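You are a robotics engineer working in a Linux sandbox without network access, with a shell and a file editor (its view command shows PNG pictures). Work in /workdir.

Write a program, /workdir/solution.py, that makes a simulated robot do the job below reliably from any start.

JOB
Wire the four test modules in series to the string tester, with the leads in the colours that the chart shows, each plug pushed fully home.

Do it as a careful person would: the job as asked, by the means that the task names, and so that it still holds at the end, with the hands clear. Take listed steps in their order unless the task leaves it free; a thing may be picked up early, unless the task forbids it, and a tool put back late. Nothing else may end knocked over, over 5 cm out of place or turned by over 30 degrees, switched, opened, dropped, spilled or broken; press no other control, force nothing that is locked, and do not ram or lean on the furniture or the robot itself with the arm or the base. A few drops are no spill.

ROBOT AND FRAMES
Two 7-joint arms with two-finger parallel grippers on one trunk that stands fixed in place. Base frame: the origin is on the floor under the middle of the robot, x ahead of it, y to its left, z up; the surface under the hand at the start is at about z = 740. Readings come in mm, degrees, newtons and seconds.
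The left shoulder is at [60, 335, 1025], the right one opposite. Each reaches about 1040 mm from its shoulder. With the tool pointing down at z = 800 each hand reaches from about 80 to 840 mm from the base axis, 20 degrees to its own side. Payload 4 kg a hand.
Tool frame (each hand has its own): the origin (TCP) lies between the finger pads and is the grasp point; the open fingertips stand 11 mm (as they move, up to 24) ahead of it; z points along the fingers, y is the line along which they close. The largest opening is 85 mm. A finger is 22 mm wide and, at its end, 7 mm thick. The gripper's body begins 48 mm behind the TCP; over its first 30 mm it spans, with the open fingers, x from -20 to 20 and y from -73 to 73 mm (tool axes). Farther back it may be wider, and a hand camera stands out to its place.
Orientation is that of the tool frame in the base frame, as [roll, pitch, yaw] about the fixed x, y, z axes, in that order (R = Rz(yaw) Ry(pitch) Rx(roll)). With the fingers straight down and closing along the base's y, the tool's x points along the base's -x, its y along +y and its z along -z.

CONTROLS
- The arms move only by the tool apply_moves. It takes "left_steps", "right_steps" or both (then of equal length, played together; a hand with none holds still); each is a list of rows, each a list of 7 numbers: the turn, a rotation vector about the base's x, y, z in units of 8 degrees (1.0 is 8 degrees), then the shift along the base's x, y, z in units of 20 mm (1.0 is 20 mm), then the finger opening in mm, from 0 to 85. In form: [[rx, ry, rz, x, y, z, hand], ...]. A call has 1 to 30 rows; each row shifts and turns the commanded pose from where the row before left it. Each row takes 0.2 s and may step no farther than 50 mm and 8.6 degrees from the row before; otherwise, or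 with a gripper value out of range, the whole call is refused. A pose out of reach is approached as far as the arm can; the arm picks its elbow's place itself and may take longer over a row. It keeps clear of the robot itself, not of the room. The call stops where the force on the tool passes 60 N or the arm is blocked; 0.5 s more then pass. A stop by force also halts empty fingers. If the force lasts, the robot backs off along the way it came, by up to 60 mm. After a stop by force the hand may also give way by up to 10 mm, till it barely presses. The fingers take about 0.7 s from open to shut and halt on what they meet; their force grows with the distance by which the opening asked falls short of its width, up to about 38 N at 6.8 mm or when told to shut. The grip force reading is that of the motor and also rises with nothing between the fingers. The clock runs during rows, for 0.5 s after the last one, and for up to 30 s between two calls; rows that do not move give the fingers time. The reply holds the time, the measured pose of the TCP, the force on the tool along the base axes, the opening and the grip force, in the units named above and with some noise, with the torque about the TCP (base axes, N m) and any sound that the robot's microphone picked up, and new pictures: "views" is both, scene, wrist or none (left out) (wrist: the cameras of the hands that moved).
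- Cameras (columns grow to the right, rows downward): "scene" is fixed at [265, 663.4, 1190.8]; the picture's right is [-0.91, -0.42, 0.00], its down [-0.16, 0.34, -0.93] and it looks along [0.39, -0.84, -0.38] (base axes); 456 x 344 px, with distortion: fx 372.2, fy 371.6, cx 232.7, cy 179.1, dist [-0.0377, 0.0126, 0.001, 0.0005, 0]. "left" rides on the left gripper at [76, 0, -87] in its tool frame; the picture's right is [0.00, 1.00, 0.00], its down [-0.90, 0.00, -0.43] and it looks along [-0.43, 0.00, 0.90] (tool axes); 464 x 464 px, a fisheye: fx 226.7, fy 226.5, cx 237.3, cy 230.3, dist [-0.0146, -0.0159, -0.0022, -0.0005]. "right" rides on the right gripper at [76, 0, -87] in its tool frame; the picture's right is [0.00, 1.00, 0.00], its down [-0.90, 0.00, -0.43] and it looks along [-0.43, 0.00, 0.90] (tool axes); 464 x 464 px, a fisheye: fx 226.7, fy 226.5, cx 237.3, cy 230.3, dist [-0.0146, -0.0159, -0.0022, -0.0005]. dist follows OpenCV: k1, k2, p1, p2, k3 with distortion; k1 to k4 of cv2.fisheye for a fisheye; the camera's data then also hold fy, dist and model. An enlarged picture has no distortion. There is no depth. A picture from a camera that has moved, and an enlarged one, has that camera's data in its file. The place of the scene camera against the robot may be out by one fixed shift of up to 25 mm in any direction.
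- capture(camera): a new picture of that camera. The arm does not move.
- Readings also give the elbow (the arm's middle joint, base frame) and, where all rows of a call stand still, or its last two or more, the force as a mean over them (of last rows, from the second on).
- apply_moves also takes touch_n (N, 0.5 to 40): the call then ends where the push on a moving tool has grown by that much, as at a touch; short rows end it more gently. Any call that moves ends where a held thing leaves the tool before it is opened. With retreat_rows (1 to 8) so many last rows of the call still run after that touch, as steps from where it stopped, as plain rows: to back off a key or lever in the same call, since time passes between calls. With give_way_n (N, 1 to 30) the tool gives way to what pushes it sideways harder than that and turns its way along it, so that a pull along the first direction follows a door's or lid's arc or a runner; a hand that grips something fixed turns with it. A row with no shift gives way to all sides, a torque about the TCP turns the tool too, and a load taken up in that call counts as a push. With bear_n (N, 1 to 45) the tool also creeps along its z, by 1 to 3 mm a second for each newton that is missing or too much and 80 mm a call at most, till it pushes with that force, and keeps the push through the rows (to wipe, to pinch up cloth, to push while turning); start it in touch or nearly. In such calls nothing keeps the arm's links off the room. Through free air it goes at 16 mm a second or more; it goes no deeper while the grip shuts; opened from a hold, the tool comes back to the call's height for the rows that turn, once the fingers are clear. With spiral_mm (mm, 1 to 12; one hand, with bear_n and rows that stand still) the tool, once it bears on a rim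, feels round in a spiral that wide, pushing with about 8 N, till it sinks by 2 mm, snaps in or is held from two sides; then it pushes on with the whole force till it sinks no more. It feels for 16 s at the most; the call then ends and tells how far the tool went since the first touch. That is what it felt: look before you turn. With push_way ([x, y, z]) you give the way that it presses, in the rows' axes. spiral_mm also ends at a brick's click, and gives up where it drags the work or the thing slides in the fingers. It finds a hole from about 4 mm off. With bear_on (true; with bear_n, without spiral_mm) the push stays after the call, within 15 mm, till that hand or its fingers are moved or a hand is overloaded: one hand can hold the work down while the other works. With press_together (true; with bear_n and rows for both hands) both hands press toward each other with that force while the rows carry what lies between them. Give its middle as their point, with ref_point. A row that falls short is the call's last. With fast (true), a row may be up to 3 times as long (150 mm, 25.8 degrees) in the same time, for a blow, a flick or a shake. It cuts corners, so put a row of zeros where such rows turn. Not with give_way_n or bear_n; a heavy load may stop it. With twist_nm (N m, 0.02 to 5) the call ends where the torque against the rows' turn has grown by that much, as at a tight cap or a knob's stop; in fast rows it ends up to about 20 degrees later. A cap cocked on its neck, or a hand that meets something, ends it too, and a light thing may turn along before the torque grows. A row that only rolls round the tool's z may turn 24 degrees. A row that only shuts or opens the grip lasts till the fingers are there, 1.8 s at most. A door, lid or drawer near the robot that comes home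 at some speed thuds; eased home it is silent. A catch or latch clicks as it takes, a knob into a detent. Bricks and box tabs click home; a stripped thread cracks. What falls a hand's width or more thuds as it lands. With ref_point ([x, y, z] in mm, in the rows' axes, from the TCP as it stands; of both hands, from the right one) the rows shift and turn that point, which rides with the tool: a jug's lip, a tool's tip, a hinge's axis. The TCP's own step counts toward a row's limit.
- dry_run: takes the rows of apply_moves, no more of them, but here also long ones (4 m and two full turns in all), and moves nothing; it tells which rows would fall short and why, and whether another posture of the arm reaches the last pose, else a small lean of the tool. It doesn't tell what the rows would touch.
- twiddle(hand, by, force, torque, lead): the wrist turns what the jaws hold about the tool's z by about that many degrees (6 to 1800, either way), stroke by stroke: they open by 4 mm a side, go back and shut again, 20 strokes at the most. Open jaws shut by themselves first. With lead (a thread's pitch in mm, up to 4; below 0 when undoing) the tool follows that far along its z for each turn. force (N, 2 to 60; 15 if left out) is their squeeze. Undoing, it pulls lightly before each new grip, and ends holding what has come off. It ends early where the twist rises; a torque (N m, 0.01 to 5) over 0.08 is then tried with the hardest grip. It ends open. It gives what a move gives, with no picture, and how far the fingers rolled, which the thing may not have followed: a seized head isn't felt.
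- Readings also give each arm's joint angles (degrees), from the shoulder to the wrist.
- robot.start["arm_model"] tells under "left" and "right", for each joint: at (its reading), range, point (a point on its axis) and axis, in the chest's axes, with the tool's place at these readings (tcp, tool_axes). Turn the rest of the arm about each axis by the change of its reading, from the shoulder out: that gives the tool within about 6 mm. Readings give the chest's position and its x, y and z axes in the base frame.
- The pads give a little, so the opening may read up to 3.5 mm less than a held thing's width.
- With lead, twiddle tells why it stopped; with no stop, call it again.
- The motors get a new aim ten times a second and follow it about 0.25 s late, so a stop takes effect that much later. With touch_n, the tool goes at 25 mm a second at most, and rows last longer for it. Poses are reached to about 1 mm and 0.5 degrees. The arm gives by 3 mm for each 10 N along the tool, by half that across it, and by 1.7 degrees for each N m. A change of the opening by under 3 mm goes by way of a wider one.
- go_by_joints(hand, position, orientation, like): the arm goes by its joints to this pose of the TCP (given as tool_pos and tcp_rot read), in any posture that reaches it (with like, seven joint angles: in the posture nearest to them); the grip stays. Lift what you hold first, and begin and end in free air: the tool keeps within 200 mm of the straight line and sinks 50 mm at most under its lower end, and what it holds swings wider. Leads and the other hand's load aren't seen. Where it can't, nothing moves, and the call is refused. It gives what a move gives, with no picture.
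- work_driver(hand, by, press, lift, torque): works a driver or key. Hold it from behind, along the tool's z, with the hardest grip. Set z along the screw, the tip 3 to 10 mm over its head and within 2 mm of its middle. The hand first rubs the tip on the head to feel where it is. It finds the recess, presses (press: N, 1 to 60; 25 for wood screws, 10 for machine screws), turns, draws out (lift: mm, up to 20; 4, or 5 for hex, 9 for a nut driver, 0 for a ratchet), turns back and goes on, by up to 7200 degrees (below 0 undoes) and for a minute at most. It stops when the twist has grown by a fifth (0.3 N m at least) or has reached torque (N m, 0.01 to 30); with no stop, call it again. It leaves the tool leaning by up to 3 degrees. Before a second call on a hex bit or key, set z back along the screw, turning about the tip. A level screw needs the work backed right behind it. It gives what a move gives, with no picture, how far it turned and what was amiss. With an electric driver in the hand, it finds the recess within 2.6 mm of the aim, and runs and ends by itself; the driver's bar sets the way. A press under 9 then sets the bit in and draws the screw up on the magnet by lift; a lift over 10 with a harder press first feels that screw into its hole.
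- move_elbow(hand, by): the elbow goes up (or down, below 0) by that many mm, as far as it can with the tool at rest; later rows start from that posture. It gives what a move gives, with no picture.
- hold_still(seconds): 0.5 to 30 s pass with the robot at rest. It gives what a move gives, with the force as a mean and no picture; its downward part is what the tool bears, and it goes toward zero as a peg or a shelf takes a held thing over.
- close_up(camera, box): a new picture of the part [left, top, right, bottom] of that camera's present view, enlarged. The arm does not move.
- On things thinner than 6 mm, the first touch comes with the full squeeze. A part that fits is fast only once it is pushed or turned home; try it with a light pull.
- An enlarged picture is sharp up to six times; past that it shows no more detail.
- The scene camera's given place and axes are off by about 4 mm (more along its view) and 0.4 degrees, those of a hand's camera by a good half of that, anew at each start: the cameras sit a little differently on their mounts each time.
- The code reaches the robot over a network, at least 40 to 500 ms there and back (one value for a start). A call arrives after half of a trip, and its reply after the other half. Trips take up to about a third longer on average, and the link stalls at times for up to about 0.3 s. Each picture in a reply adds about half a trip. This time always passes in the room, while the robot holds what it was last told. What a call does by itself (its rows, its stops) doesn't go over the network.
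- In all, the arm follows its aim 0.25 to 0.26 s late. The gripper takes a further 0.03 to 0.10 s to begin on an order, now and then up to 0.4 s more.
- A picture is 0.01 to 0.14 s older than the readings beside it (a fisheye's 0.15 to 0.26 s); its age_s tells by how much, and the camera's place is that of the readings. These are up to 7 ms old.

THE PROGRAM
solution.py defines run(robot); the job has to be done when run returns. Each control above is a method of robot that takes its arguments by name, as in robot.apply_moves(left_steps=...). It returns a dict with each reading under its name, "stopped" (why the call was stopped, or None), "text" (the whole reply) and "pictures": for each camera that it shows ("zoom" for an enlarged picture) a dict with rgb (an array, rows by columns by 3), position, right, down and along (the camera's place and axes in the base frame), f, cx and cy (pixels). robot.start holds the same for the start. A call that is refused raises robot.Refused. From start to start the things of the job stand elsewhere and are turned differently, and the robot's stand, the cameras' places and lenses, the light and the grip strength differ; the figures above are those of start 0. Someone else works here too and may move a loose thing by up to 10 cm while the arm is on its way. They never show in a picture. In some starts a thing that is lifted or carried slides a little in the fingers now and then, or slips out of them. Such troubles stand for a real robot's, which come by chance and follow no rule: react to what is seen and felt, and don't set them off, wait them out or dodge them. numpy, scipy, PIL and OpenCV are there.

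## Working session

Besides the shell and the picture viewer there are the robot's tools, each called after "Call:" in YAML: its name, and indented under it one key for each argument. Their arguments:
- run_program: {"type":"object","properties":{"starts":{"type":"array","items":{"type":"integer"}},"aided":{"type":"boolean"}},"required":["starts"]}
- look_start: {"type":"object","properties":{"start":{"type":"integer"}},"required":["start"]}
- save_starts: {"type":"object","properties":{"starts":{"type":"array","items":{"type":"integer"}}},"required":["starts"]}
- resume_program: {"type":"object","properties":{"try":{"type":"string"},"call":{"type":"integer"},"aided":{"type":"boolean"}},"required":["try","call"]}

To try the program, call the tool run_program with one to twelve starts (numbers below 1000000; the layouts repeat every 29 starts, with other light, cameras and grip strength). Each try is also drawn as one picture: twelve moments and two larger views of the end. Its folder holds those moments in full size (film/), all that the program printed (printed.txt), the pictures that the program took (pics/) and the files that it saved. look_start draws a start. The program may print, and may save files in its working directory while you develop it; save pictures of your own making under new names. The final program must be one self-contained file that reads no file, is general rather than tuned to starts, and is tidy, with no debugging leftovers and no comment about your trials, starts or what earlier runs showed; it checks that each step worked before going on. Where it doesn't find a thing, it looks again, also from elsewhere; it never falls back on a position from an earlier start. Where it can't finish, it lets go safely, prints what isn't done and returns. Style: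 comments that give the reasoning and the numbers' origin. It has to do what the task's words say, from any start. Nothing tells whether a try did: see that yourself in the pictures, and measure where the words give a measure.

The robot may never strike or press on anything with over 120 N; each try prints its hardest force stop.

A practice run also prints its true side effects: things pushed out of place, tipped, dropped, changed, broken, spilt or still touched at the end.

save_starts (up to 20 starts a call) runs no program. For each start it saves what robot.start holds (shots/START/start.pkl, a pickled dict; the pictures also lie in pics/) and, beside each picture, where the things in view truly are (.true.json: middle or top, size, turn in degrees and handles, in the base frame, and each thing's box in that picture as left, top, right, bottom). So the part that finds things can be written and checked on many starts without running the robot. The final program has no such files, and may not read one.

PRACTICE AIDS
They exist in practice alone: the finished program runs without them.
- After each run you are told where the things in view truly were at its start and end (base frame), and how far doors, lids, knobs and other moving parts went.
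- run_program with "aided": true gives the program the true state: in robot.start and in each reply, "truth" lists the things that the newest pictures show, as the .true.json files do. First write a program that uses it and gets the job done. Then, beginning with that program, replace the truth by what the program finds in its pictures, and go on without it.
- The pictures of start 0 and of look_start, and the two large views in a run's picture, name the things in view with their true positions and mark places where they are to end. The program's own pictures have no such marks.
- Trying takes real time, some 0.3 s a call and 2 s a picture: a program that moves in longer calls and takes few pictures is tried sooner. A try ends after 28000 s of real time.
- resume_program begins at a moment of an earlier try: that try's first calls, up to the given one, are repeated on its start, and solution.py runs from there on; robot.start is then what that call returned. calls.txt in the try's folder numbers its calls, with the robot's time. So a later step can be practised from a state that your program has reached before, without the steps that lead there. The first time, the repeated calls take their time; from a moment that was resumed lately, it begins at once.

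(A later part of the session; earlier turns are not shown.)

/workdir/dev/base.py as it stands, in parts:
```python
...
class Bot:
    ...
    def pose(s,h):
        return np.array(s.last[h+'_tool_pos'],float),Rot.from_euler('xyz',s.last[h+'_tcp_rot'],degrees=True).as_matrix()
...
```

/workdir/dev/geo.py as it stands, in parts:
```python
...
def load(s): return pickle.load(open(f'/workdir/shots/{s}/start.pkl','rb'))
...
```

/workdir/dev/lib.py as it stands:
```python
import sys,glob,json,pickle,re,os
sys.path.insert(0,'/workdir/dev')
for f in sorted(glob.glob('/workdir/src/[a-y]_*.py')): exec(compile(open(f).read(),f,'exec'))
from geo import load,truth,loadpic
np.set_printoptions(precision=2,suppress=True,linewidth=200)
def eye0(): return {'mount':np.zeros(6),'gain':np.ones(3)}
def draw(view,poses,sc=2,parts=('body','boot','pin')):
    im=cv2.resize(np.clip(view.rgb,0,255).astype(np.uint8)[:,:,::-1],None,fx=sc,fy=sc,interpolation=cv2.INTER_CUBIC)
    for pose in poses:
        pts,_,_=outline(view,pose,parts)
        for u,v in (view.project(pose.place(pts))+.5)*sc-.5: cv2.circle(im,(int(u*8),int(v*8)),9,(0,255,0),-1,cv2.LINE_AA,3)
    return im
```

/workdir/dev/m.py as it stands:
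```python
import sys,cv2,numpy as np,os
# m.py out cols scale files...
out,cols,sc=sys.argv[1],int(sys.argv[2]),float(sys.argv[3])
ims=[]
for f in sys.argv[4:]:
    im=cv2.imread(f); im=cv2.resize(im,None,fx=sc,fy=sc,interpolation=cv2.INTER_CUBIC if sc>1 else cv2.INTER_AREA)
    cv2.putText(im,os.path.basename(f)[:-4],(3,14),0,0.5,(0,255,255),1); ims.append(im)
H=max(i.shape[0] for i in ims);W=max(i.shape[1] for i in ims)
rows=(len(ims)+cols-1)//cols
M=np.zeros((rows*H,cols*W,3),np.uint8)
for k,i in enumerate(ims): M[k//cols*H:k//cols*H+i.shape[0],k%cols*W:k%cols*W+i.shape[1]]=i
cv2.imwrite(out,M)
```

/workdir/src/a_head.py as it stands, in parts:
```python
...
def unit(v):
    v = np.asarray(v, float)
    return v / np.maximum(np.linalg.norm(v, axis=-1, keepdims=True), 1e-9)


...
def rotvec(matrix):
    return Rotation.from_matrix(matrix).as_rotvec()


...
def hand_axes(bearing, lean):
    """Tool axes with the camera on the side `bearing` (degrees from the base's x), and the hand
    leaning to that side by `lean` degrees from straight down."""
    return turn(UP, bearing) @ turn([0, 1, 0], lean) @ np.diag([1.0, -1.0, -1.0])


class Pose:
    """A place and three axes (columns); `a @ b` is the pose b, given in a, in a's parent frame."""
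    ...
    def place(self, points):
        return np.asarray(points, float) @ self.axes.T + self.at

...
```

View /workdir/view/a.png

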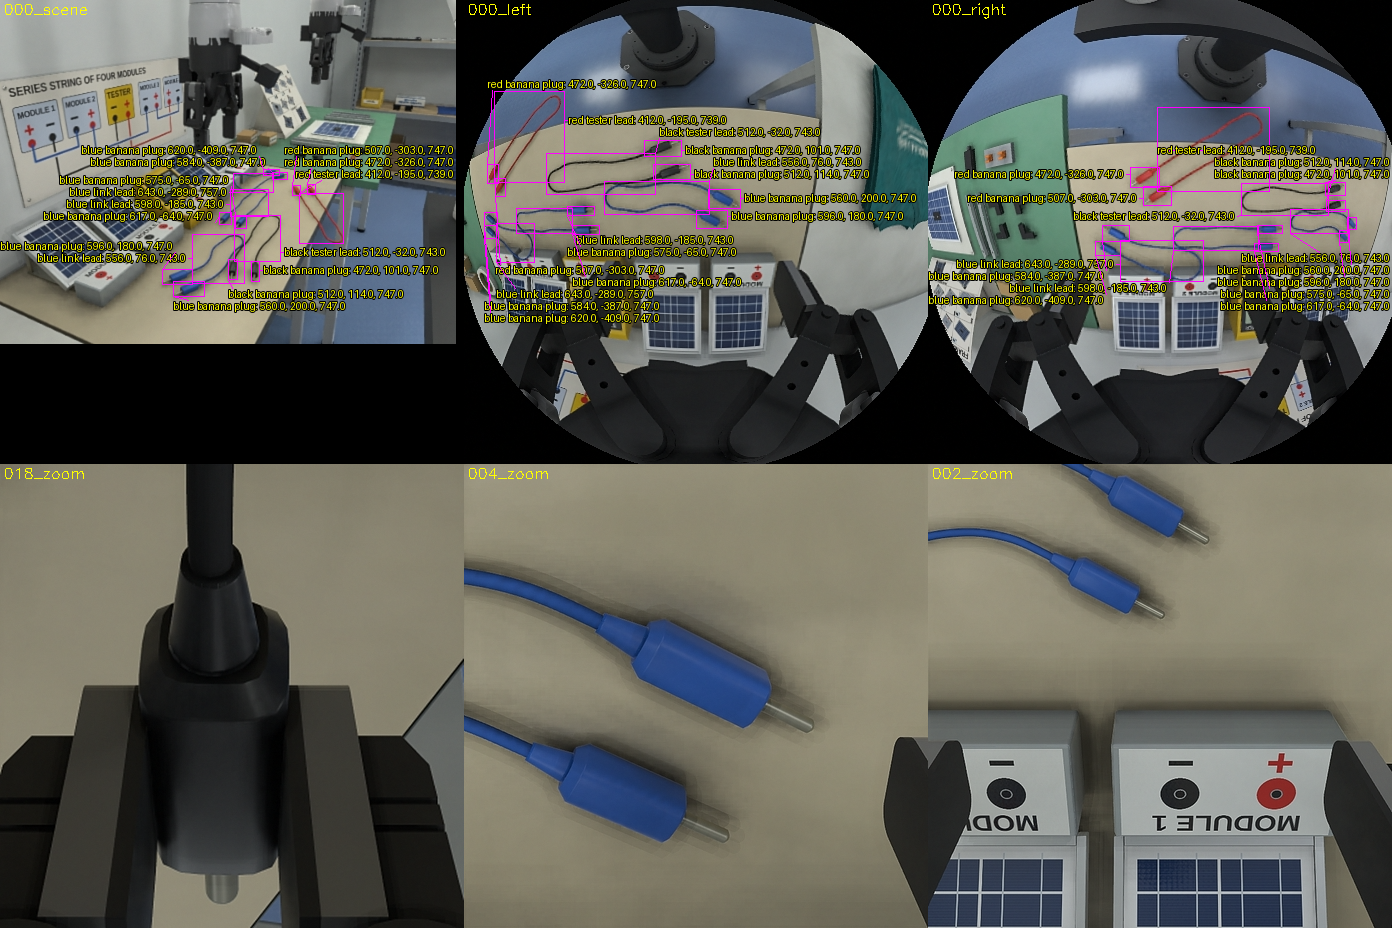

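```bash
cd /workdir && ls runs/006_start0/pics/*.png | xargs -n1 basename | tr '\n' ' '; cat runs/006_start0/calls.txt | cut -c1-150 | tail -50; python3 dev/m.py view/a.png 4 0.8 $(ls runs/006_start0/pics/0[1-9]*.png | tail -12)
```

```text
000_left.png 000_right.png 000_scene.png 004_zoom.png 015_zoom.png 018_zoom.png 020_zoom.png 023_zoom.png 025_zoom.png 029_zoom.png 035_zoom.png 041_zoom.png 048_zoom.png 061_zoom.png 070_zoom.png 075_left.png 075_scene.png 13 17.3 s close_up
14 18.4 s apply_moves
15 18.6 s close_up
16 21.8 s apply_moves
17 22.0 s close_up
18 24.9 s apply_moves
19 25.0 s close_up
20 26.2 s apply_moves
21 26.4 s close_up
22 27.8 s apply_moves
23 28.6 s apply_moves
24 29.5 s apply_moves
25 29.7 s close_up
26 31.6 s apply_moves
27 32.5 s apply_moves
28 33.8 s apply_moves
29 34.7 s apply_moves
30 34.8 s close_up
31 37.2 s apply_moves
32 38.2 s apply_moves
33 39.5 s apply_moves
34 40.4 s apply_moves
35 40.5 s close_up
36 42.9 s apply_moves
37 44.0 s apply_moves
38 45.2 s apply_moves
39 46.1 s apply_moves
40 47.0 s apply_moves
41 47.2 s close_up
42 49.5 s apply_moves
43 50.7 s apply_moves
44 52.0 s apply_moves
45 53.3 s apply_moves
46 54.6 s apply_moves
47 55.9 s apply_moves
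48 57.1 s apply_moves
49 58.4 s apply_moves
50 59.7 s apply_moves
51 59.9 s close_up
52 61.3 s apply_moves
53 62.5 s apply_moves
54 63.8 s apply_moves
55 65.1 s apply_moves
56 66.4 s apply_moves
57 67.9 s apply_moves
58 68.9 s apply_moves
59 69.1 s close_up
60 70.9 s apply_moves
61 80.5 s go_by_joints
62 82.2 s apply_moves
```

View /workdir/view/a.png

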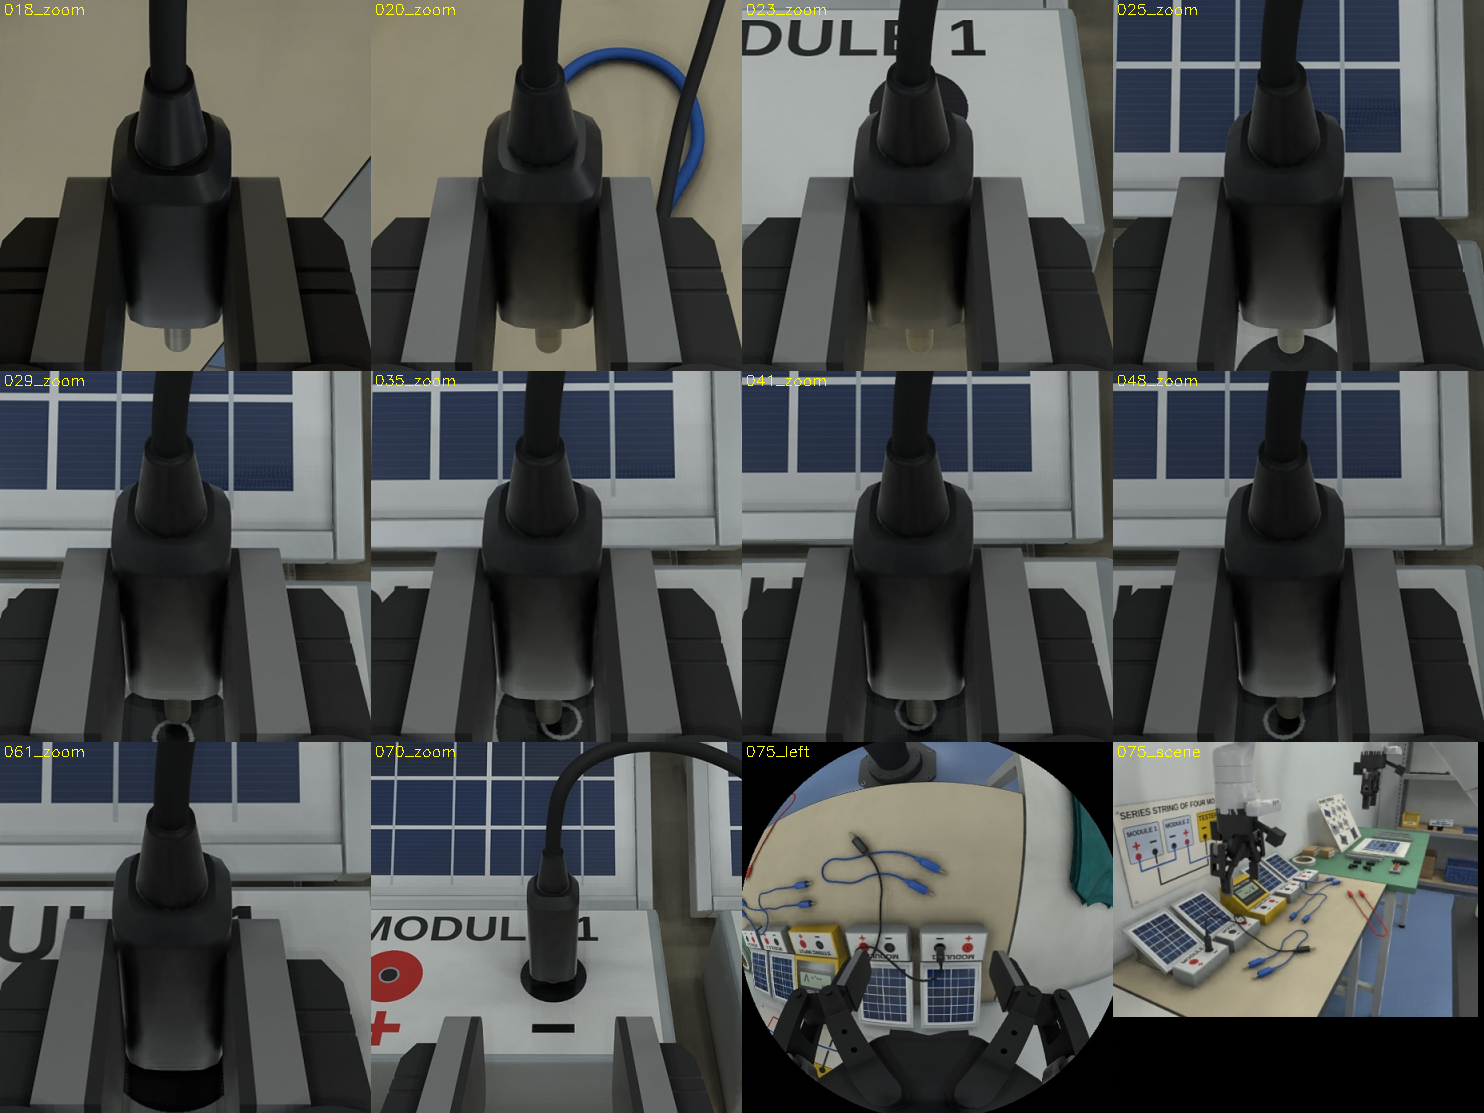

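View /workdir/view/top_0.png

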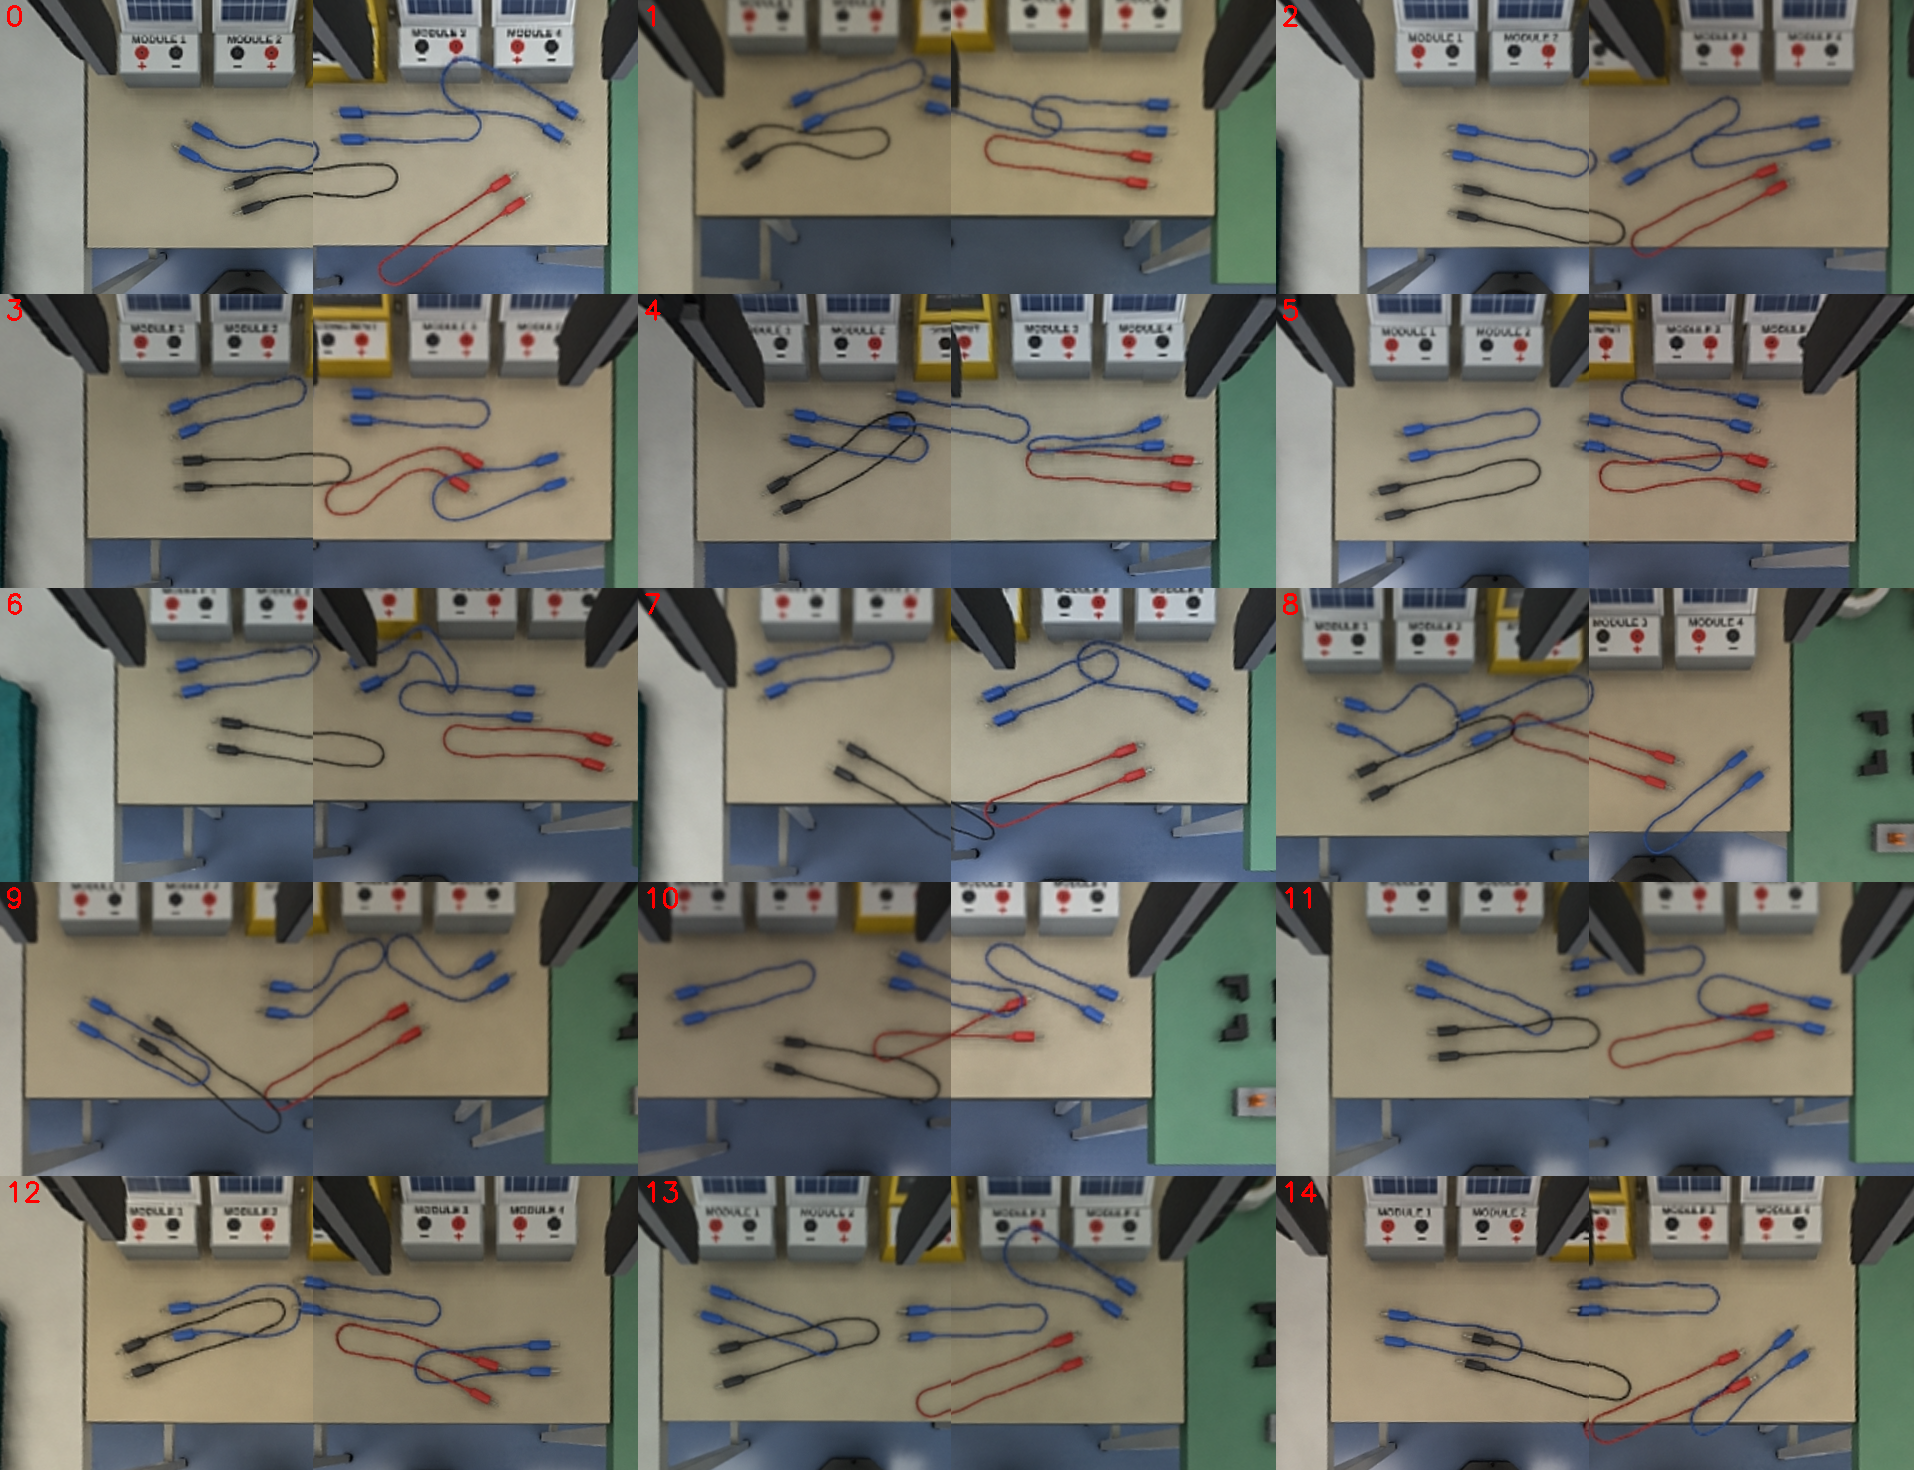

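```bash
cd /workdir && cat > src/d_arm.py <<'EOF'
# ---------------------------------------------------------------------------------- arms
#
# A stance is (x, y, z, bearing, lean): the TCP and the two angles of hand_axes.  The fingers always
# close along a level line, so no other orientation is needed.

def stance(at, bearing, lean):
    return np.array([*at, bearing, lean], float)


def pose_of(where):
    return Pose(where[:3], hand_axes(*where[3:]))


def raised(where, by):
    return where + [0, 0, by, 0, 0]


def between(stances, step=45.0, swing=8.0):
    """Stances along straight legs through the given ones, at most a row (50 mm, 8.6 deg) apart."""
    path = []
    for a, b in zip(stances, stances[1:]):
        rows = max(np.linalg.norm((b - a)[:3]) / step, np.linalg.norm((b - a)[3:]) / swing, 1)
        path.extend(np.linspace(a, b, int(np.ceil(rows)) + 1)[1:])
    return path


class Chain:
    """An arm's joints, after robot.start["arm_model"].  It works on many postures at a time."""

    def __init__(self, start, side):
        model = start["arm_model"][side]
        chest = Pose(start["chest position"], np.transpose(start["chest axes"]))
        self.zero, self.limits = np.radians(model["at"]), np.radians(model["range"])
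        self.points, self.axes = chest.place(model["point"]), unit(model["axis"]) @ chest.axes.T
        self.tool = chest @ Pose(model["tcp"], np.transpose(model["tool_axes"]))

    def forward(self, postures):
        """The tool's place and axes, and a point on each joint and its axis."""
        turned, shift = np.tile(np.eye(3), (len(postures), 1, 1)), np.zeros((len(postures), 3))
        points, axes = [], []
        for point, axis, angle in zip(self.points, self.axes, (postures - self.zero).T):
            points.append(turned @ point + shift)
            axes.append(turned @ axis)
            turned = turned @ Rotation.from_rotvec(np.outer(angle, axis)).as_matrix()
            shift = points[-1] - turned @ point
        return (turned @ self.tool.at + shift, turned @ self.tool.axes,
                np.stack(points, 1), np.stack(axes, 1))

    def reach(self, postures, pose, rounds):
        """The postures moved to the pose with the least joint motion, which is the robot's way;
        with what each still misses (m and rad) and its joints' points."""
        for _ in range(rounds):
            at, tool, points, axes = self.forward(postures)
            miss = np.hstack([(pose.at - at) / 1000, rotvec(pose.axes @ tool.transpose(0, 2, 1))])
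            rates = np.concatenate([np.cross(axes, at[:, None] - points) / 1000, axes], 2)
            gram = rates.transpose(0, 2, 1) @ rates + 1e-5 * np.eye(6)
            step = (rates @ np.linalg.solve(gram, miss[..., None]))[..., 0]
            postures = postures + step / np.maximum(1, abs(step).max(1, keepdims=True) / 0.5)
        return postures, np.linalg.norm(miss, axis=1), points

    def postures_at(self, pose, count=60):
        seeds = np.random.default_rng(0).uniform(*self.limits.T, (count, 7))
        seeds[:, 1] = np.radians(40)        # upper arm up and forward, so the elbow ends on top
        postures, miss, _ = self.reach(seeds, pose, 30)
        return (postures[miss < 1e-3] + np.pi) % (2 * np.pi) - np.pi

    def room(self, postures, path):
        """How much room each posture leaves along a path, at its worst: degrees from a joint's end
        stop, a stretched elbow or a racing joint; 3 mm towards the bench or trunk count as one."""
        room, outward = np.full(len(postures), 90.0), np.sign(self.points[0, 1])
        for where in path:
            before = postures
            postures, miss, points = self.reach(postures, pose_of(where), 3)
            ends = np.minimum(postures - self.limits[:, 0], self.limits[:, 1] - postures)
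            ends[:, 3] = np.minimum(ends[:, 3], postures[:, 3] - np.radians(15))
            elbow = points[:, 3]
            room = np.min([room, np.degrees(ends.min(1)), np.where(miss < 2e-3, 90, -90),
                           45 - np.degrees(abs(postures - before).max(1)),
                           (elbow[:, 2] - BENCH_Z - 200) / 3, (outward * elbow[:, 1] - 50) / 3], 0)
        return room
EOF
cat > dev/t3.py <<'EOF'
from lib import *
import time
d=load(0)
for side,sg in (('left',1),('right',-1)):
    ch=Chain(d,side)
    for X,Y in ((697,-110),(747,100)):
        post=stance([X-230,Y+sg*210,980],360,-10)
        t0=time.time();Q=ch.postures_at(pose_of(post),120); r0=ch.room(Q,[post]); Q=Q[r0>10]
        print(side,X,Y,len(Q),time.time()-t0)
        rng=np.random.default_rng(1); res=[]; cases=[]
        for b in (180,225,270,315,360,405,450,495,540):
          for k in range(4):
            sy=Y+sg*rng.choice([320,270,180,130,25,-25]); p=[X-rng.uniform(60,260),sy+rng.uniform(-150,100)*sg,768]
            g=stance(p,b,24); ins=stance([X-21,sy,798],360,-66)
            route=[post,raised(g,110),g,raised(g,50),stance([X-110,sy,850],360,-66),raised(ins,30),ins,ins+[-60,0,30,0,0],ins+[-100,0,120,0,0],post]
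            t0=time.time(); res.append(ch.room(Q,between(route))); cases.append(b)
        res=np.array(res); cases=np.array(cases)
        print('t',time.time()-t0,'best per bearing',{b:res[cases==b].max(1).round().tolist() for b in set(cases.tolist())})
        mid=(cases>200)&(cases<520)
        o=np.argsort(-(res[mid]>8).mean(0)-res[mid].mean(0)/1000)[:4]
        for i in o: print('   ',np.degrees(Q[i]).round(),(res[mid,i]>8).mean(),ch.forward(Q[i:i+1])[2][0,3].round(),[(int(b),int(res[cases==b,i].min())) for b in sorted(set(cases))])
EOF
cd dev && python3 t3.py
```

```text
left 697 -110 40 0.022759675979614258
t 0.07494521141052246 best per bearing {225: [-90.0, 4.0, 5.0, 15.0], 450: [28.0, 10.0, 8.0, 10.0], 360: [21.0, 8.0, 17.0, -90.0], 270: [5.0, 14.0, 5.0, 7.0], 495: [5.0, 5.0, 7.0, 5.0], 180: [17.0, 16.0, 18.0, 18.0], 405: [5.0, 23.0, 21.0, 5.0], 315: [-90.0, 12.0, -119.0, -90.0], 540: [5.0, 22.0, 10.0, 5.0]}
    [ -12.   51.  -91.   95. -119.  -86.   98.] 0.25 [ 372.  412. 1295.] [(180, -87), (225, -102), (270, -46), (315, -122), (360, -90), (405, 4), (450, 6), (495, -90), (540, -90)]
    [ -13.   50.  -90.   95. -120.  -85.   98.] 0.25 [ 368.  411. 1300.] [(180, -87), (225, -102), (270, -46), (315, -122), (360, -90), (405, 4), (450, 6), (495, -90), (540, -90)]
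    [-12.  56. -96.  95.  65.  91. -85.] 0.21428571428571427 [ 393.  413. 1268.] [(180, -31), (225, -90), (270, -12), (315, -122), (360, -90), (405, 5), (450, 7), (495, -90), (540, -126)]
    [ -10.   63. -105.   95.   72.  101.  -90.] 0.21428571428571427 [ 425.  407. 1220.] [(180, -42), (225, -118), (270, -25), (315, -122), (360, -90), (405, 5), (450, 7), (495, -70), (540, -126)]
left 747 100 59 0.021761655807495117
t 0.09274744987487793 best per bearing {225: [-1.0, 13.0, 11.0, 10.0], 450: [12.0, 9.0, 15.0, 9.0], 360: [10.0, 7.0, 10.0, -90.0], 270: [11.0, 11.0, 11.0, 10.0], 495: [15.0, 8.0, 15.0, 10.0], 180: [10.0, 12.0, 23.0, 10.0], 405: [11.0, 15.0, 10.0, 11.0], 315: [8.0, 10.0, -90.0, -90.0], 540: [11.0, -10.0, -1.0, 11.0]}
    [ -40.   67. -111.   98. -107. -102.  115.] 0.35714285714285715 [ 347.  588. 1194.] [(180, -98), (225, -85), (270, -52), (315, -90), (360, -150), (405, 8), (450, 9), (495, -90), (540, -90)]
    [-17.  19. -26.  99.  12.  54. -13.] 0.17857142857142858 [ 188.  375. 1423.] [(180, -90), (225, -90), (270, -90), (315, -90), (360, -149), (405, -90), (450, -90), (495, -90), (540, -90)]
    [ 11.  17.  11. 100.  -4.  53.   1.] 0.17857142857142858 [ 183.  312. 1427.] [(180, -90), (225, -90), (270, -90), (315, -90), (360, -148), (405, -90), (450, -90), (495, -90), (540, -90)]
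    [ 26.  18.  31. 101. -12.  54.   9.] 0.14285714285714285 [ 183.  277. 1423.] [(180, -90), (225, -90), (270, -90), (315, -90), (360, -148), (405, -90), (450, -90), (495, -90), (540, -90)]
right 697 -110 57 0.022511005401611328
t 0.09115958213806152 best per bearing {225: [-39.0, -26.0, 3.0, -7.0], 450: [-4.0, 1.0, 1.0, 1.0], 360: [0.0, 3.0, 3.0, 3.0], 270: [-1.0, 12.0, 1.0, 12.0], 495: [16.0, 4.0, 15.0, 4.0], 180: [-21.0, -23.0, -43.0, -10.0], 405: [3.0, 7.0, 0.0, 3.0], 315: [0.0, 3.0, 12.0, 14.0], 540: [4.0, 3.0, 1.0, 4.0]}
    [ -44.   68. -117.  107. -111. -104.  109.] 0.14285714285714285 [ 330. -608. 1189.] [(180, -90), (225, -90), (270, -90), (315, 0), (360, -3), (405, -57), (450, -68), (495, -90), (540, -141)]
    [ 28.  11.  31. 109.  -8.  51.   7.] 0.07142857142857142 [ 139. -296. 1437.] [(180, -90), (225, -90), (270, -90), (315, -90), (360, -90), (405, -90), (450, -90), (495, -90), (540, -90)]
    [130. -62.  67. 110.  65.  96. -67.] 0.0 [ 304. -609. 1225.] [(180, -144), (225, -90), (270, -90), (315, -90), (360, -2), (405, -51), (450, -64), (495, -78), (540, -90)]
    [ -50.   55. -105.  107.   62.   87.  -62.] 0.0 [ 271. -600. 1269.] [(180, -155), (225, -90), (270, -90), (315, -90), (360, 0), (405, -30), (450, -44), (495, -61), (540, -61)]
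right 747 100 38 0.022114992141723633
t 0.07576751708984375 best per bearing {225: [-90.0, -7.0, 12.0, 25.0], 450: [-90.0, 16.0, -90.0, 16.0], 360: [19.0, -90.0, 7.0, -90.0], 270: [13.0, 25.0, 13.0, 24.0], 495: [16.0, 13.0, 17.0, 13.0], 180: [21.0, 18.0, -90.0, 17.0], 405: [10.0, -90.0, 13.0, 12.0], 315: [5.0, 28.0, -90.0, -90.0], 540: [13.0, 29.0, 16.0, 13.0]}
    [-11.  43. -73.  88.  51.  76. -67.] 0.39285714285714285 [ 336. -393. 1336.] [(180, -93), (225, -90), (270, -90), (315, -90), (360, -90), (405, -90), (450, -130), (495, 2), (540, 1)]
    [-10.  40. -68.  88.  47.  73. -64.] 0.2857142857142857 [ 322. -383. 1350.] [(180, -90), (225, -90), (270, -90), (315, -90), (360, -129), (405, -90), (450, -112), (495, 6), (540, -90)]
    [ -11.   64. -103.   88. -106. -101.   99.] 0.25 [ 427. -414. 1212.] [(180, -90), (225, -90), (270, 12), (315, -90), (360, -90), (405, -90), (450, -130), (495, -66), (540, -117)]
    [ -12.   56.  -92.   88. -114.  -91.  103.] 0.25 [ 395. -416. 1264.] [(180, -90), (225, -90), (270, 12), (315, -90), (360, -90), (405, -90), (450, -90), (495, -66), (540, -116)]
```

```bash
cd /workdir/dev && cat > t4.py <<'EOF'
from lib import *
d=load(0)
side,sg='left',1
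ch=Chain(d,side)
X,Y=747,100
post=stance([X-230,Y+sg*210,980],360,-10)
for b in (270,360):
  q=np.radians([[-17.,19,-26,99,12,54,-13]])
  sy=Y+270; p=[X-150,sy-80,768]
  g=stance(p,b,24); ins=stance([X-21,sy,798],360,-66)
  route=[post,raised(g,110),g,raised(g,50),stance([X-110,sy,850],360,-66),raised(ins,30),ins,ins+[-60,0,30,0,0],ins+[-100,0,120,0,0],post]
  for w in between(route):
    q,m,pts=ch.reach(q,pose_of(w),3); print(w.round(),np.degrees(q[0]).round(),m.round(4),pts[0,3].round())
  print()
EOF
python3 t4.py; grep -n "J \[" /workdir/runs/006_start0/printed.txt | cut -c1-60,130-260 | head -30
```

```text
[523. 308. 972. 353.  -7.] [-18.  22. -27.  96.  12.  57.  -7.] [0.] [ 209.  384. 1415.]
[529. 307. 964. 346.  -5.] [-18.  26. -29.  93.  13.  60.  -1.] [0.] [ 230.  390. 1405.]
[535. 305. 956. 339.  -2.] [-17.  29. -30.  90.  15.  63.   5.] [0.] [ 251.  395. 1394.]
[542. 304. 949. 332.   0.] [-16.  32. -31.  86.  17.  67.  10.] [0.] [ 271.  397. 1383.]
[548. 302. 941. 325.   3.] [-14.  35. -31.  83.  20.  70.  15.] [0.] [ 290.  396. 1371.]
[554. 301. 933. 318.   6.] [-13.  38. -32.  80.  22.  73.  19.] [0.] [ 308.  393. 1359.]
[560. 299. 925. 312.   8.] [-11.  40. -32.  78.  25.  75.  24.] [0.] [ 324.  387. 1347.]
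[566. 298. 917. 305.  11.] [ -9.  43. -32.  76.  29.  77.  29.] [0.] [ 338.  379. 1337.]
[572. 296. 909. 298.  14.] [ -7.  44. -32.  75.  32.  79.  33.] [0.] [ 349.  371. 1327.]
[579. 295. 902. 291.  16.] [ -5.  46. -32.  74.  35.  80.  37.] [0.] [ 359.  361. 1319.]
[585. 293. 894. 284.  19.] [ -3.  47. -32.  74.  39.  80.  41.] [0.] [ 366.  352. 1313.]
[591. 292. 886. 277.  21.] [ -1.  48. -32.  75.  42.  79.  44.] [0.] [ 371.  342. 1308.]
[597. 290. 878. 270.  24.] [  1.  49. -32.  76.  46.  78.  47.] [0.] [ 374.  333. 1304.]
[597. 290. 841. 270.  24.] [  1.  52. -31.  78.  48.  74.  45.] [0.] [ 388.  331. 1289.]
[597. 290. 805. 270.  24.] [  1.  55. -30.  80.  50.  70.  42.] [0.] [ 401.  328. 1271.]
[597. 290. 768. 270.  24.] [  2.  58. -28.  80.  52.  67.  40.] [0.] [ 415.  324. 1251.]
[597. 290. 793. 270.  24.] [  2.  56. -29.  80.  50.  69.  41.] [0.] [ 405.  326. 1265.]
[597. 290. 818. 270.  24.] [  1.  53. -30.  79.  49.  72.  43.] [0.] [ 396.  329. 1278.]
[600. 295. 820. 276.  18.] [ -3.  53. -32.  78.  45.  70.  43.] [0.] [ 393.  354. 1280.]
[602. 300. 822. 281.  13.] [ -8.  53. -34.  78.  41.  68.  43.] [0.] [ 388.  380. 1284.]
[604. 305. 824. 287.   7.] [-12.  52. -35.  79.  37.  65.  42.] [0.] [ 380.  405. 1287.]
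[607. 310. 826. 292.   2.] [-17.  51. -37.  80.  34.  61.  40.] [0.] [ 369.  430. 1292.]
[610. 315. 828. 298.  -4.] [-21.  50. -38.  83.  31.  55.  39.] [0.] [ 356.  454. 1297.]
[612. 320. 830. 304. -10.] [-26.  49. -40.  87.  28.  49.  37.] [0.] [ 341.  475. 1302.]
[614. 325. 832. 309. -15.] [-31.  48. -41.  91.  26.  42.  35.] [0.] [ 325.  495. 1307.]
[617. 330. 834. 315. -21.] [-35.  48. -42.  96.  25.  34.  33.] [0.] [ 309.  511. 1312.]
[620. 335. 836. 321. -27.] [-38.  47. -42. 101.  23.  24.  30.] [0.] [ 294.  523. 1316.]
[622. 340. 838. 326. -32.] [-41.  46. -42. 106.  22.  14.  28.] [0.] [ 283.  530. 1320.]
[624. 345. 840. 332. -38.] [-41.  45. -40. 112.  21.   2.  25.] [0.] [ 277.  531. 1324.]
[627. 350. 842. 338. -44.] [-40.  45. -36. 118.  20. -11.  23.] [0.] [ 279.  525. 1326.]
[630. 355. 844. 343. -49.] [-38.  45. -32. 123.  16. -25.  22.] [0.] [ 290.  516. 1324.]
[632. 360. 846. 349. -55.] [-35.  47. -29. 128.  11. -40.  23.] [0.] [ 309.  509. 1313.]
[634. 365. 848. 354. -60.] [-31.  51. -27. 131.   6. -55.  24.] [0.] [ 334.  503. 1293.]
[637. 370. 850. 360. -66.] [-28.  56. -26. 134.   2. -70.  24.] [0.] [ 364.  496. 1264.]
[667. 370. 843. 360. -66.] [-27.  57. -26. 128.   1. -66.  24.] [0.] [ 370.  493. 1258.]
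[696. 370. 835. 360. -66.] [-26.  58. -26. 123.   1. -61.  24.] [0.] [ 378.  489. 1250.]
[726. 370. 828. 360. -66.] [-25.  60. -26. 117.   0. -57.  24.] [0.] [ 386.  486. 1241.]
[726. 370. 798. 360. -66.] [-24.  64. -25. 116.   2. -60.  25.] [0.] [ 401.  490. 1212.]
[696. 370. 813. 360. -66.] [-25.  62. -25. 122.   2. -64.  24.] [0.] [ 391.  493. 1227.]
[666. 370. 828. 360. -66.] [-26.  59. -26. 128.   2. -68.  24.] [0.] [ 380.  496. 1242.]
[653. 370. 858. 360. -66.] [-27.  54. -27. 131.   1. -66.  24.] [0.] [ 358.  492. 1273.]
[639. 370. 888. 360. -66.] [-29.  49. -28. 134.  -1. -63.  23.] [0.] [ 332.  486. 1305.]
[626. 370. 918. 360. -66.] [-30.  43. -30. 136.  -2. -60.  22.] [0.] [ 301.  478. 1336.]
[610. 361. 927. 360. -58.] [-30.  33. -31. 134.  -9. -42.  22.] [0.] [ 255.  448. 1378.]
[595. 353. 936. 360. -50.] [-27.  25. -29. 131. -17. -24.  25.] [0.] [ 214.  414. 1407.]
[579. 344. 945. 360. -42.] [-15.  18. -15. 126. -29.  -6.  32.] [0.] [ 183.  368. 1425.]
[564. 336. 953. 360. -34.] [ 15.  15.  20. 121. -31.  13.  31.] [0.01] [ 166.  305. 1431.]
[548. 327. 962. 360. -26.] [ 28.  16.  35. 114. -22.  28.  21.] [0.] [ 164.  281. 1429.]
[533. 319. 971. 360. -18.] [ 32.  17.  38. 108. -17.  42.  15.] [0.] [ 171.  270. 1426.]
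[517. 310. 980. 360. -10.] [ 32.  19.  39. 101. -16.  55.  13.] [0.] [ 184.  261. 1421.]

[533. 306. 960. 360.  -3.] [-14.  27. -25.  91.  13.  62. -14.] [0.] [ 241.  381. 1401.]
[549. 302. 939. 360.   4.] [-11.  35. -24.  82.  14.  70. -15.] [0.] [ 291.  383. 1372.]
[565. 298. 919. 360.  10.] [ -9.  43. -23.  72.  14.  79. -14.] [0.] [ 339.  379. 1336.]
[581. 294. 898. 360.  17.] [ -6.  51. -22.  60.  14.  89. -13.] [0.] [ 383.  371. 1291.]
[597. 290. 878. 360.  24.] [ -3.  61. -21.  45.  14. 100. -11.] [0.] [ 424.  358. 1233.]
[597. 290. 841. 360.  24.] [ -4.  63. -21.  48.  14.  95. -12.] [0.] [ 432.  360. 1220.]
[597. 290. 805. 360.  24.] [ -4.  65. -20.  50.  15.  91. -12.] [0.] [ 439.  361. 1204.]
[597. 290. 768. 360.  24.] [ -4.  68. -20.  51.  15.  88. -12.] [0.] [ 448.  361. 1185.]
[597. 290. 793. 360.  24.] [ -4.  66. -20.  50.  15.  90. -12.] [0.] [ 442.  361. 1198.]
[597. 290. 818. 360.  24.] [ -4.  64. -20.  49.  14.  93. -12.] [0.] [ 437.  360. 1210.]
[600. 297. 821. 360.  16.] [ -6.  58. -21.  60.  15.  81. -13.] [0.] [ 413.  372. 1249.]
[604. 303. 823. 360.   9.] [ -8.  53. -21.  70.  17.  69. -14.] [0.] [ 389.  381. 1282.]
[607. 310. 826. 360.   2.] [-10.  48. -21.  80.  18.  58. -15.] [0.] [ 365.  387. 1309.]
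[610. 317. 829. 360.  -6.] [-11.  44. -21.  88.  20.  46. -17.] [0.] [ 342.  390. 1331.]
[614. 323. 831. 360. -14.] [-11.  40. -19.  96.  23.  33. -20.] [0.] [ 322.  389. 1348.]
[617. 330. 834. 360. -21.] [-10.  37. -15. 104.  27.  20. -24.] [0.] [ 307.  380. 1361.]
[620. 337. 837. 360. -28.] [ -5.  35.  -6. 112.  30.   6. -28.] [0.] [ 299.  358. 1370.]
[624. 343. 839. 360. -36.] [  4.  35.   8. 119.  31. -11. -31.] [0.] [ 300.  320. 1370.]
[627. 350. 842. 360. -44.] [ 11.  37.  19. 125.  26. -27. -28.] [0.] [ 313.  288. 1358.]
[630. 357. 845. 360. -51.] [ 13.  42.  24. 130.  21. -43. -24.] [0.] [ 335.  274. 1338.]
[634. 363. 847. 360. -58.] [ 12.  47.  25. 133.  16. -59. -21.] [0.] [ 364.  271. 1310.]
[637. 370. 850. 360. -66.] [ 10.  54.  25. 135.  13. -75. -20.] [0.] [ 395.  274. 1273.]
[667. 370. 843. 360. -66.] [ 11.  55.  24. 130.  12. -70. -21.] [0.] [ 399.  272. 1267.]
[696. 370. 835. 360. -66.] [ 11.  56.  24. 124.  12. -66. -22.] [0.] [ 404.  270. 1259.]
[726. 370. 828. 360. -66.] [ 11.  57.  24. 118.  12. -62. -23.] [0.] [ 410.  269. 1250.]
[726. 370. 798. 360. -66.] [ 11.  62.  23. 117.  10. -65. -22.] [0.] [ 427.  268. 1221.]
[696. 370. 813. 360. -66.] [ 11.  59.  23. 123.  10. -68. -22.] [0.] [ 418.  269. 1236.]
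[666. 370. 828. 360. -66.] [ 11.  57.  24. 129.  11. -72. -21.] [0.] [ 410.  270. 1251.]
[653. 370. 858. 360. -66.] [ 11.  52.  25. 133.  13. -71. -20.] [0.] [ 388.  273. 1282.]
[639. 370. 888. 360. -66.] [ 11.  46.  26. 135.  15. -68. -20.] [0.] [ 361.  276. 1314.]
[626. 370. 918. 360. -66.] [ 12.  40.  28. 138.  17. -65. -20.] [0.] [ 329.  279. 1345.]
[610. 361. 927. 360. -58.] [ 15.  31.  28. 136.  22. -46. -23.] [0.] [ 271.  281. 1385.]
[595. 353. 936. 360. -50.] [ 15.  23.  25. 132.  29. -27. -28.] [0.] [ 221.  293. 1412.]
[579. 344. 945. 360. -42.] [  4.  17.   9. 126.  42.  -7. -40.] [0.] [ 183.  327. 1427.]
[564. 336. 953. 360. -34.] [-27.  18. -32. 119.  42.  15. -39.] [0.04] [ 161.  402. 1427.]
[548. 327. 962. 360. -26.] [-35.  20. -45. 112.  33.  31. -31.] [0.01] [ 170.  415. 1422.]
[533. 319. 971. 360. -18.] [-35.  22. -49. 105.  28.  44. -27.] [0.] [ 182.  424. 1416.]
[517. 310. 980. 360. -10.] [-32.  25. -50.  99.  25.  57. -25.] [0.] [ 200.  428. 1409.]

1:6.8 left [474.6  92.6 888.1] err [-0.22  0.05 -0.39] [ 0.1.3, 16.7, 83.2, 26.5]
2:8.1 left [473.9  92.7 798. ] err [-0.92  0.15 -0.49] [ 0.2.3, 17.7, 72.6, 23.7]
3:9.6 left [474.6  93.2 772.7] err [-0.22  0.65 -0.79] [ 0.1.9, 18.0, 69.8, 23.1]
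4:10.5 left [475.   91.9 774. ] err [-0.03 -0.01 -0.27] [-0.77.2, 17.9, 69.4, 23.1]
6:11.4 left [475.1  92.8 773.9] err [0.25 0.24 0.14] [ 0.03 , 18.0, 69.9, 23.1]
8:12.3 left [475.   92.9 773.8] err [0.44 0.59 0.46] [ 0.12  18.0, 69.9, 23.1]
10:13.2 left [474.1  92.2 768. ] err [-0.46 -0.11 -0.34] [ 076.9, 18.0, 69.4, 22.9]
11:14.0 left [475.6  92.8 768.7] err [ 0.32  0.14 -0.13] [ 076.8, 18.1, 69.4, 23.0]
13:14.9 left [474.4  92.4 768.3] err [-0.09 -0.02 -0.31] [-07.5, 18.0, 68.6, 22.9]
15:15.8 left [474.6  92.5 769.4] err [-0.31 -0.07  0.6 ] [ 0 76.9, 18.0, 69.5, 22.9]
17:17.1 left [474.6  92.5 769.3] err [-0.31 -0.07  0.5 ] [ 0 76.9, 18.0, 69.5, 22.9]
18:18.4 left [475.5  94.  827.5] err [ 0.68  1.45 -0.99] [ 0, 75.4, 17.4, 75.9, 24.7]
19:21.8 left [534.6 143.5 857.6] err [-0.22  0.95 -0.89] [-0.7, 115.3, 5.3, 10.0, 89.4]
20:24.9 left [615.5 215.3 832.6] err [-0.51  0.3  -1.8 ] [-04.9, 132.7, -18.0, -100.4, 59.9]
21:26.2 left [675.7 216.1 833.5] err [-0.31  1.1  -0.9 ] [-0.7, 122.6, -18.4, -88.1, 64.0]
22:27.8 left [677.8 216.1 817.2] err [-1.21  1.1  -0.2 ] [-07, 121.6, -16.2, -87.8, 63.1]
23:28.6 left [680.2 214.9 817.2] err [-0.03  1.   -0.41] [-05, 121.2, -15.9, -87.9, 63.1]
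25:29.5 left [678.7 214.9 818.2] err [-0.34  0.9   0.39] [-0.9, 121.3, -16.9, -88.3, 62.9]
29:31.6 left [679.3 214.1 815.1] err [0. 0. 0.] [0. 0. 0.] F-88.5, 63.2]
32:32.5 left [678.9 214.2 823.6] err [-0.4  0.1  0.5] [ 0.0421.4, -17.7, -88.3, 63.3]
33:33.8 left [675.3 217.2 818. ] err [-0.71  0.    0.6 ] [-07, 122.1, -16.4, -88.1, 62.9]
34:34.7 left [676.1 217.2 817.6] err [-0.63  0.    0.79] [ 0.4, 121.9, -16.4, -88.3, 63.0]
38:37.2 left [676.1 216.4 813.7] err [0. 0. 0.] [0. 0. 0.] F88.4, 62.4]
41:38.2 left [675.8 218.5 821.2] err [-0.3  2.1 -0.5] [ 0.08, 122.3, -16.2, -88.1, 62.5]
42:39.5 left [674.  216.1 817.4] err [-0.51  1.1  -0.  ] [0. 122.2, -16.9, -88.8, 62.1]
43:40.4 left [674.7 215.  817.6] err [-0.33  1.1   0.19] [0. 122.1, -16.6, -88.1, 62.3]
46:42.9 left [675.9 215.7 809.9] err [0.87 1.8  0.49] [ 0.1621.6, -15.2, -88.3, 61.7]
48:44.0 left [674.5 214.7 816.5] err [-0.53  0.8  -0.91] [0. 122.1, -16.5, -88.3, 62.5]
49:45.2 left [676.6 215.8 816.9] err [ 0.59  0.8  -0.5 ] [0.21.6, -16.8, -88.5, 62.4]
50:46.1 left [675.6 215.7 817.6] err [ 0.17  1.5  -0.31] [0.122.0, -16.6, -88.1, 62.5]
```

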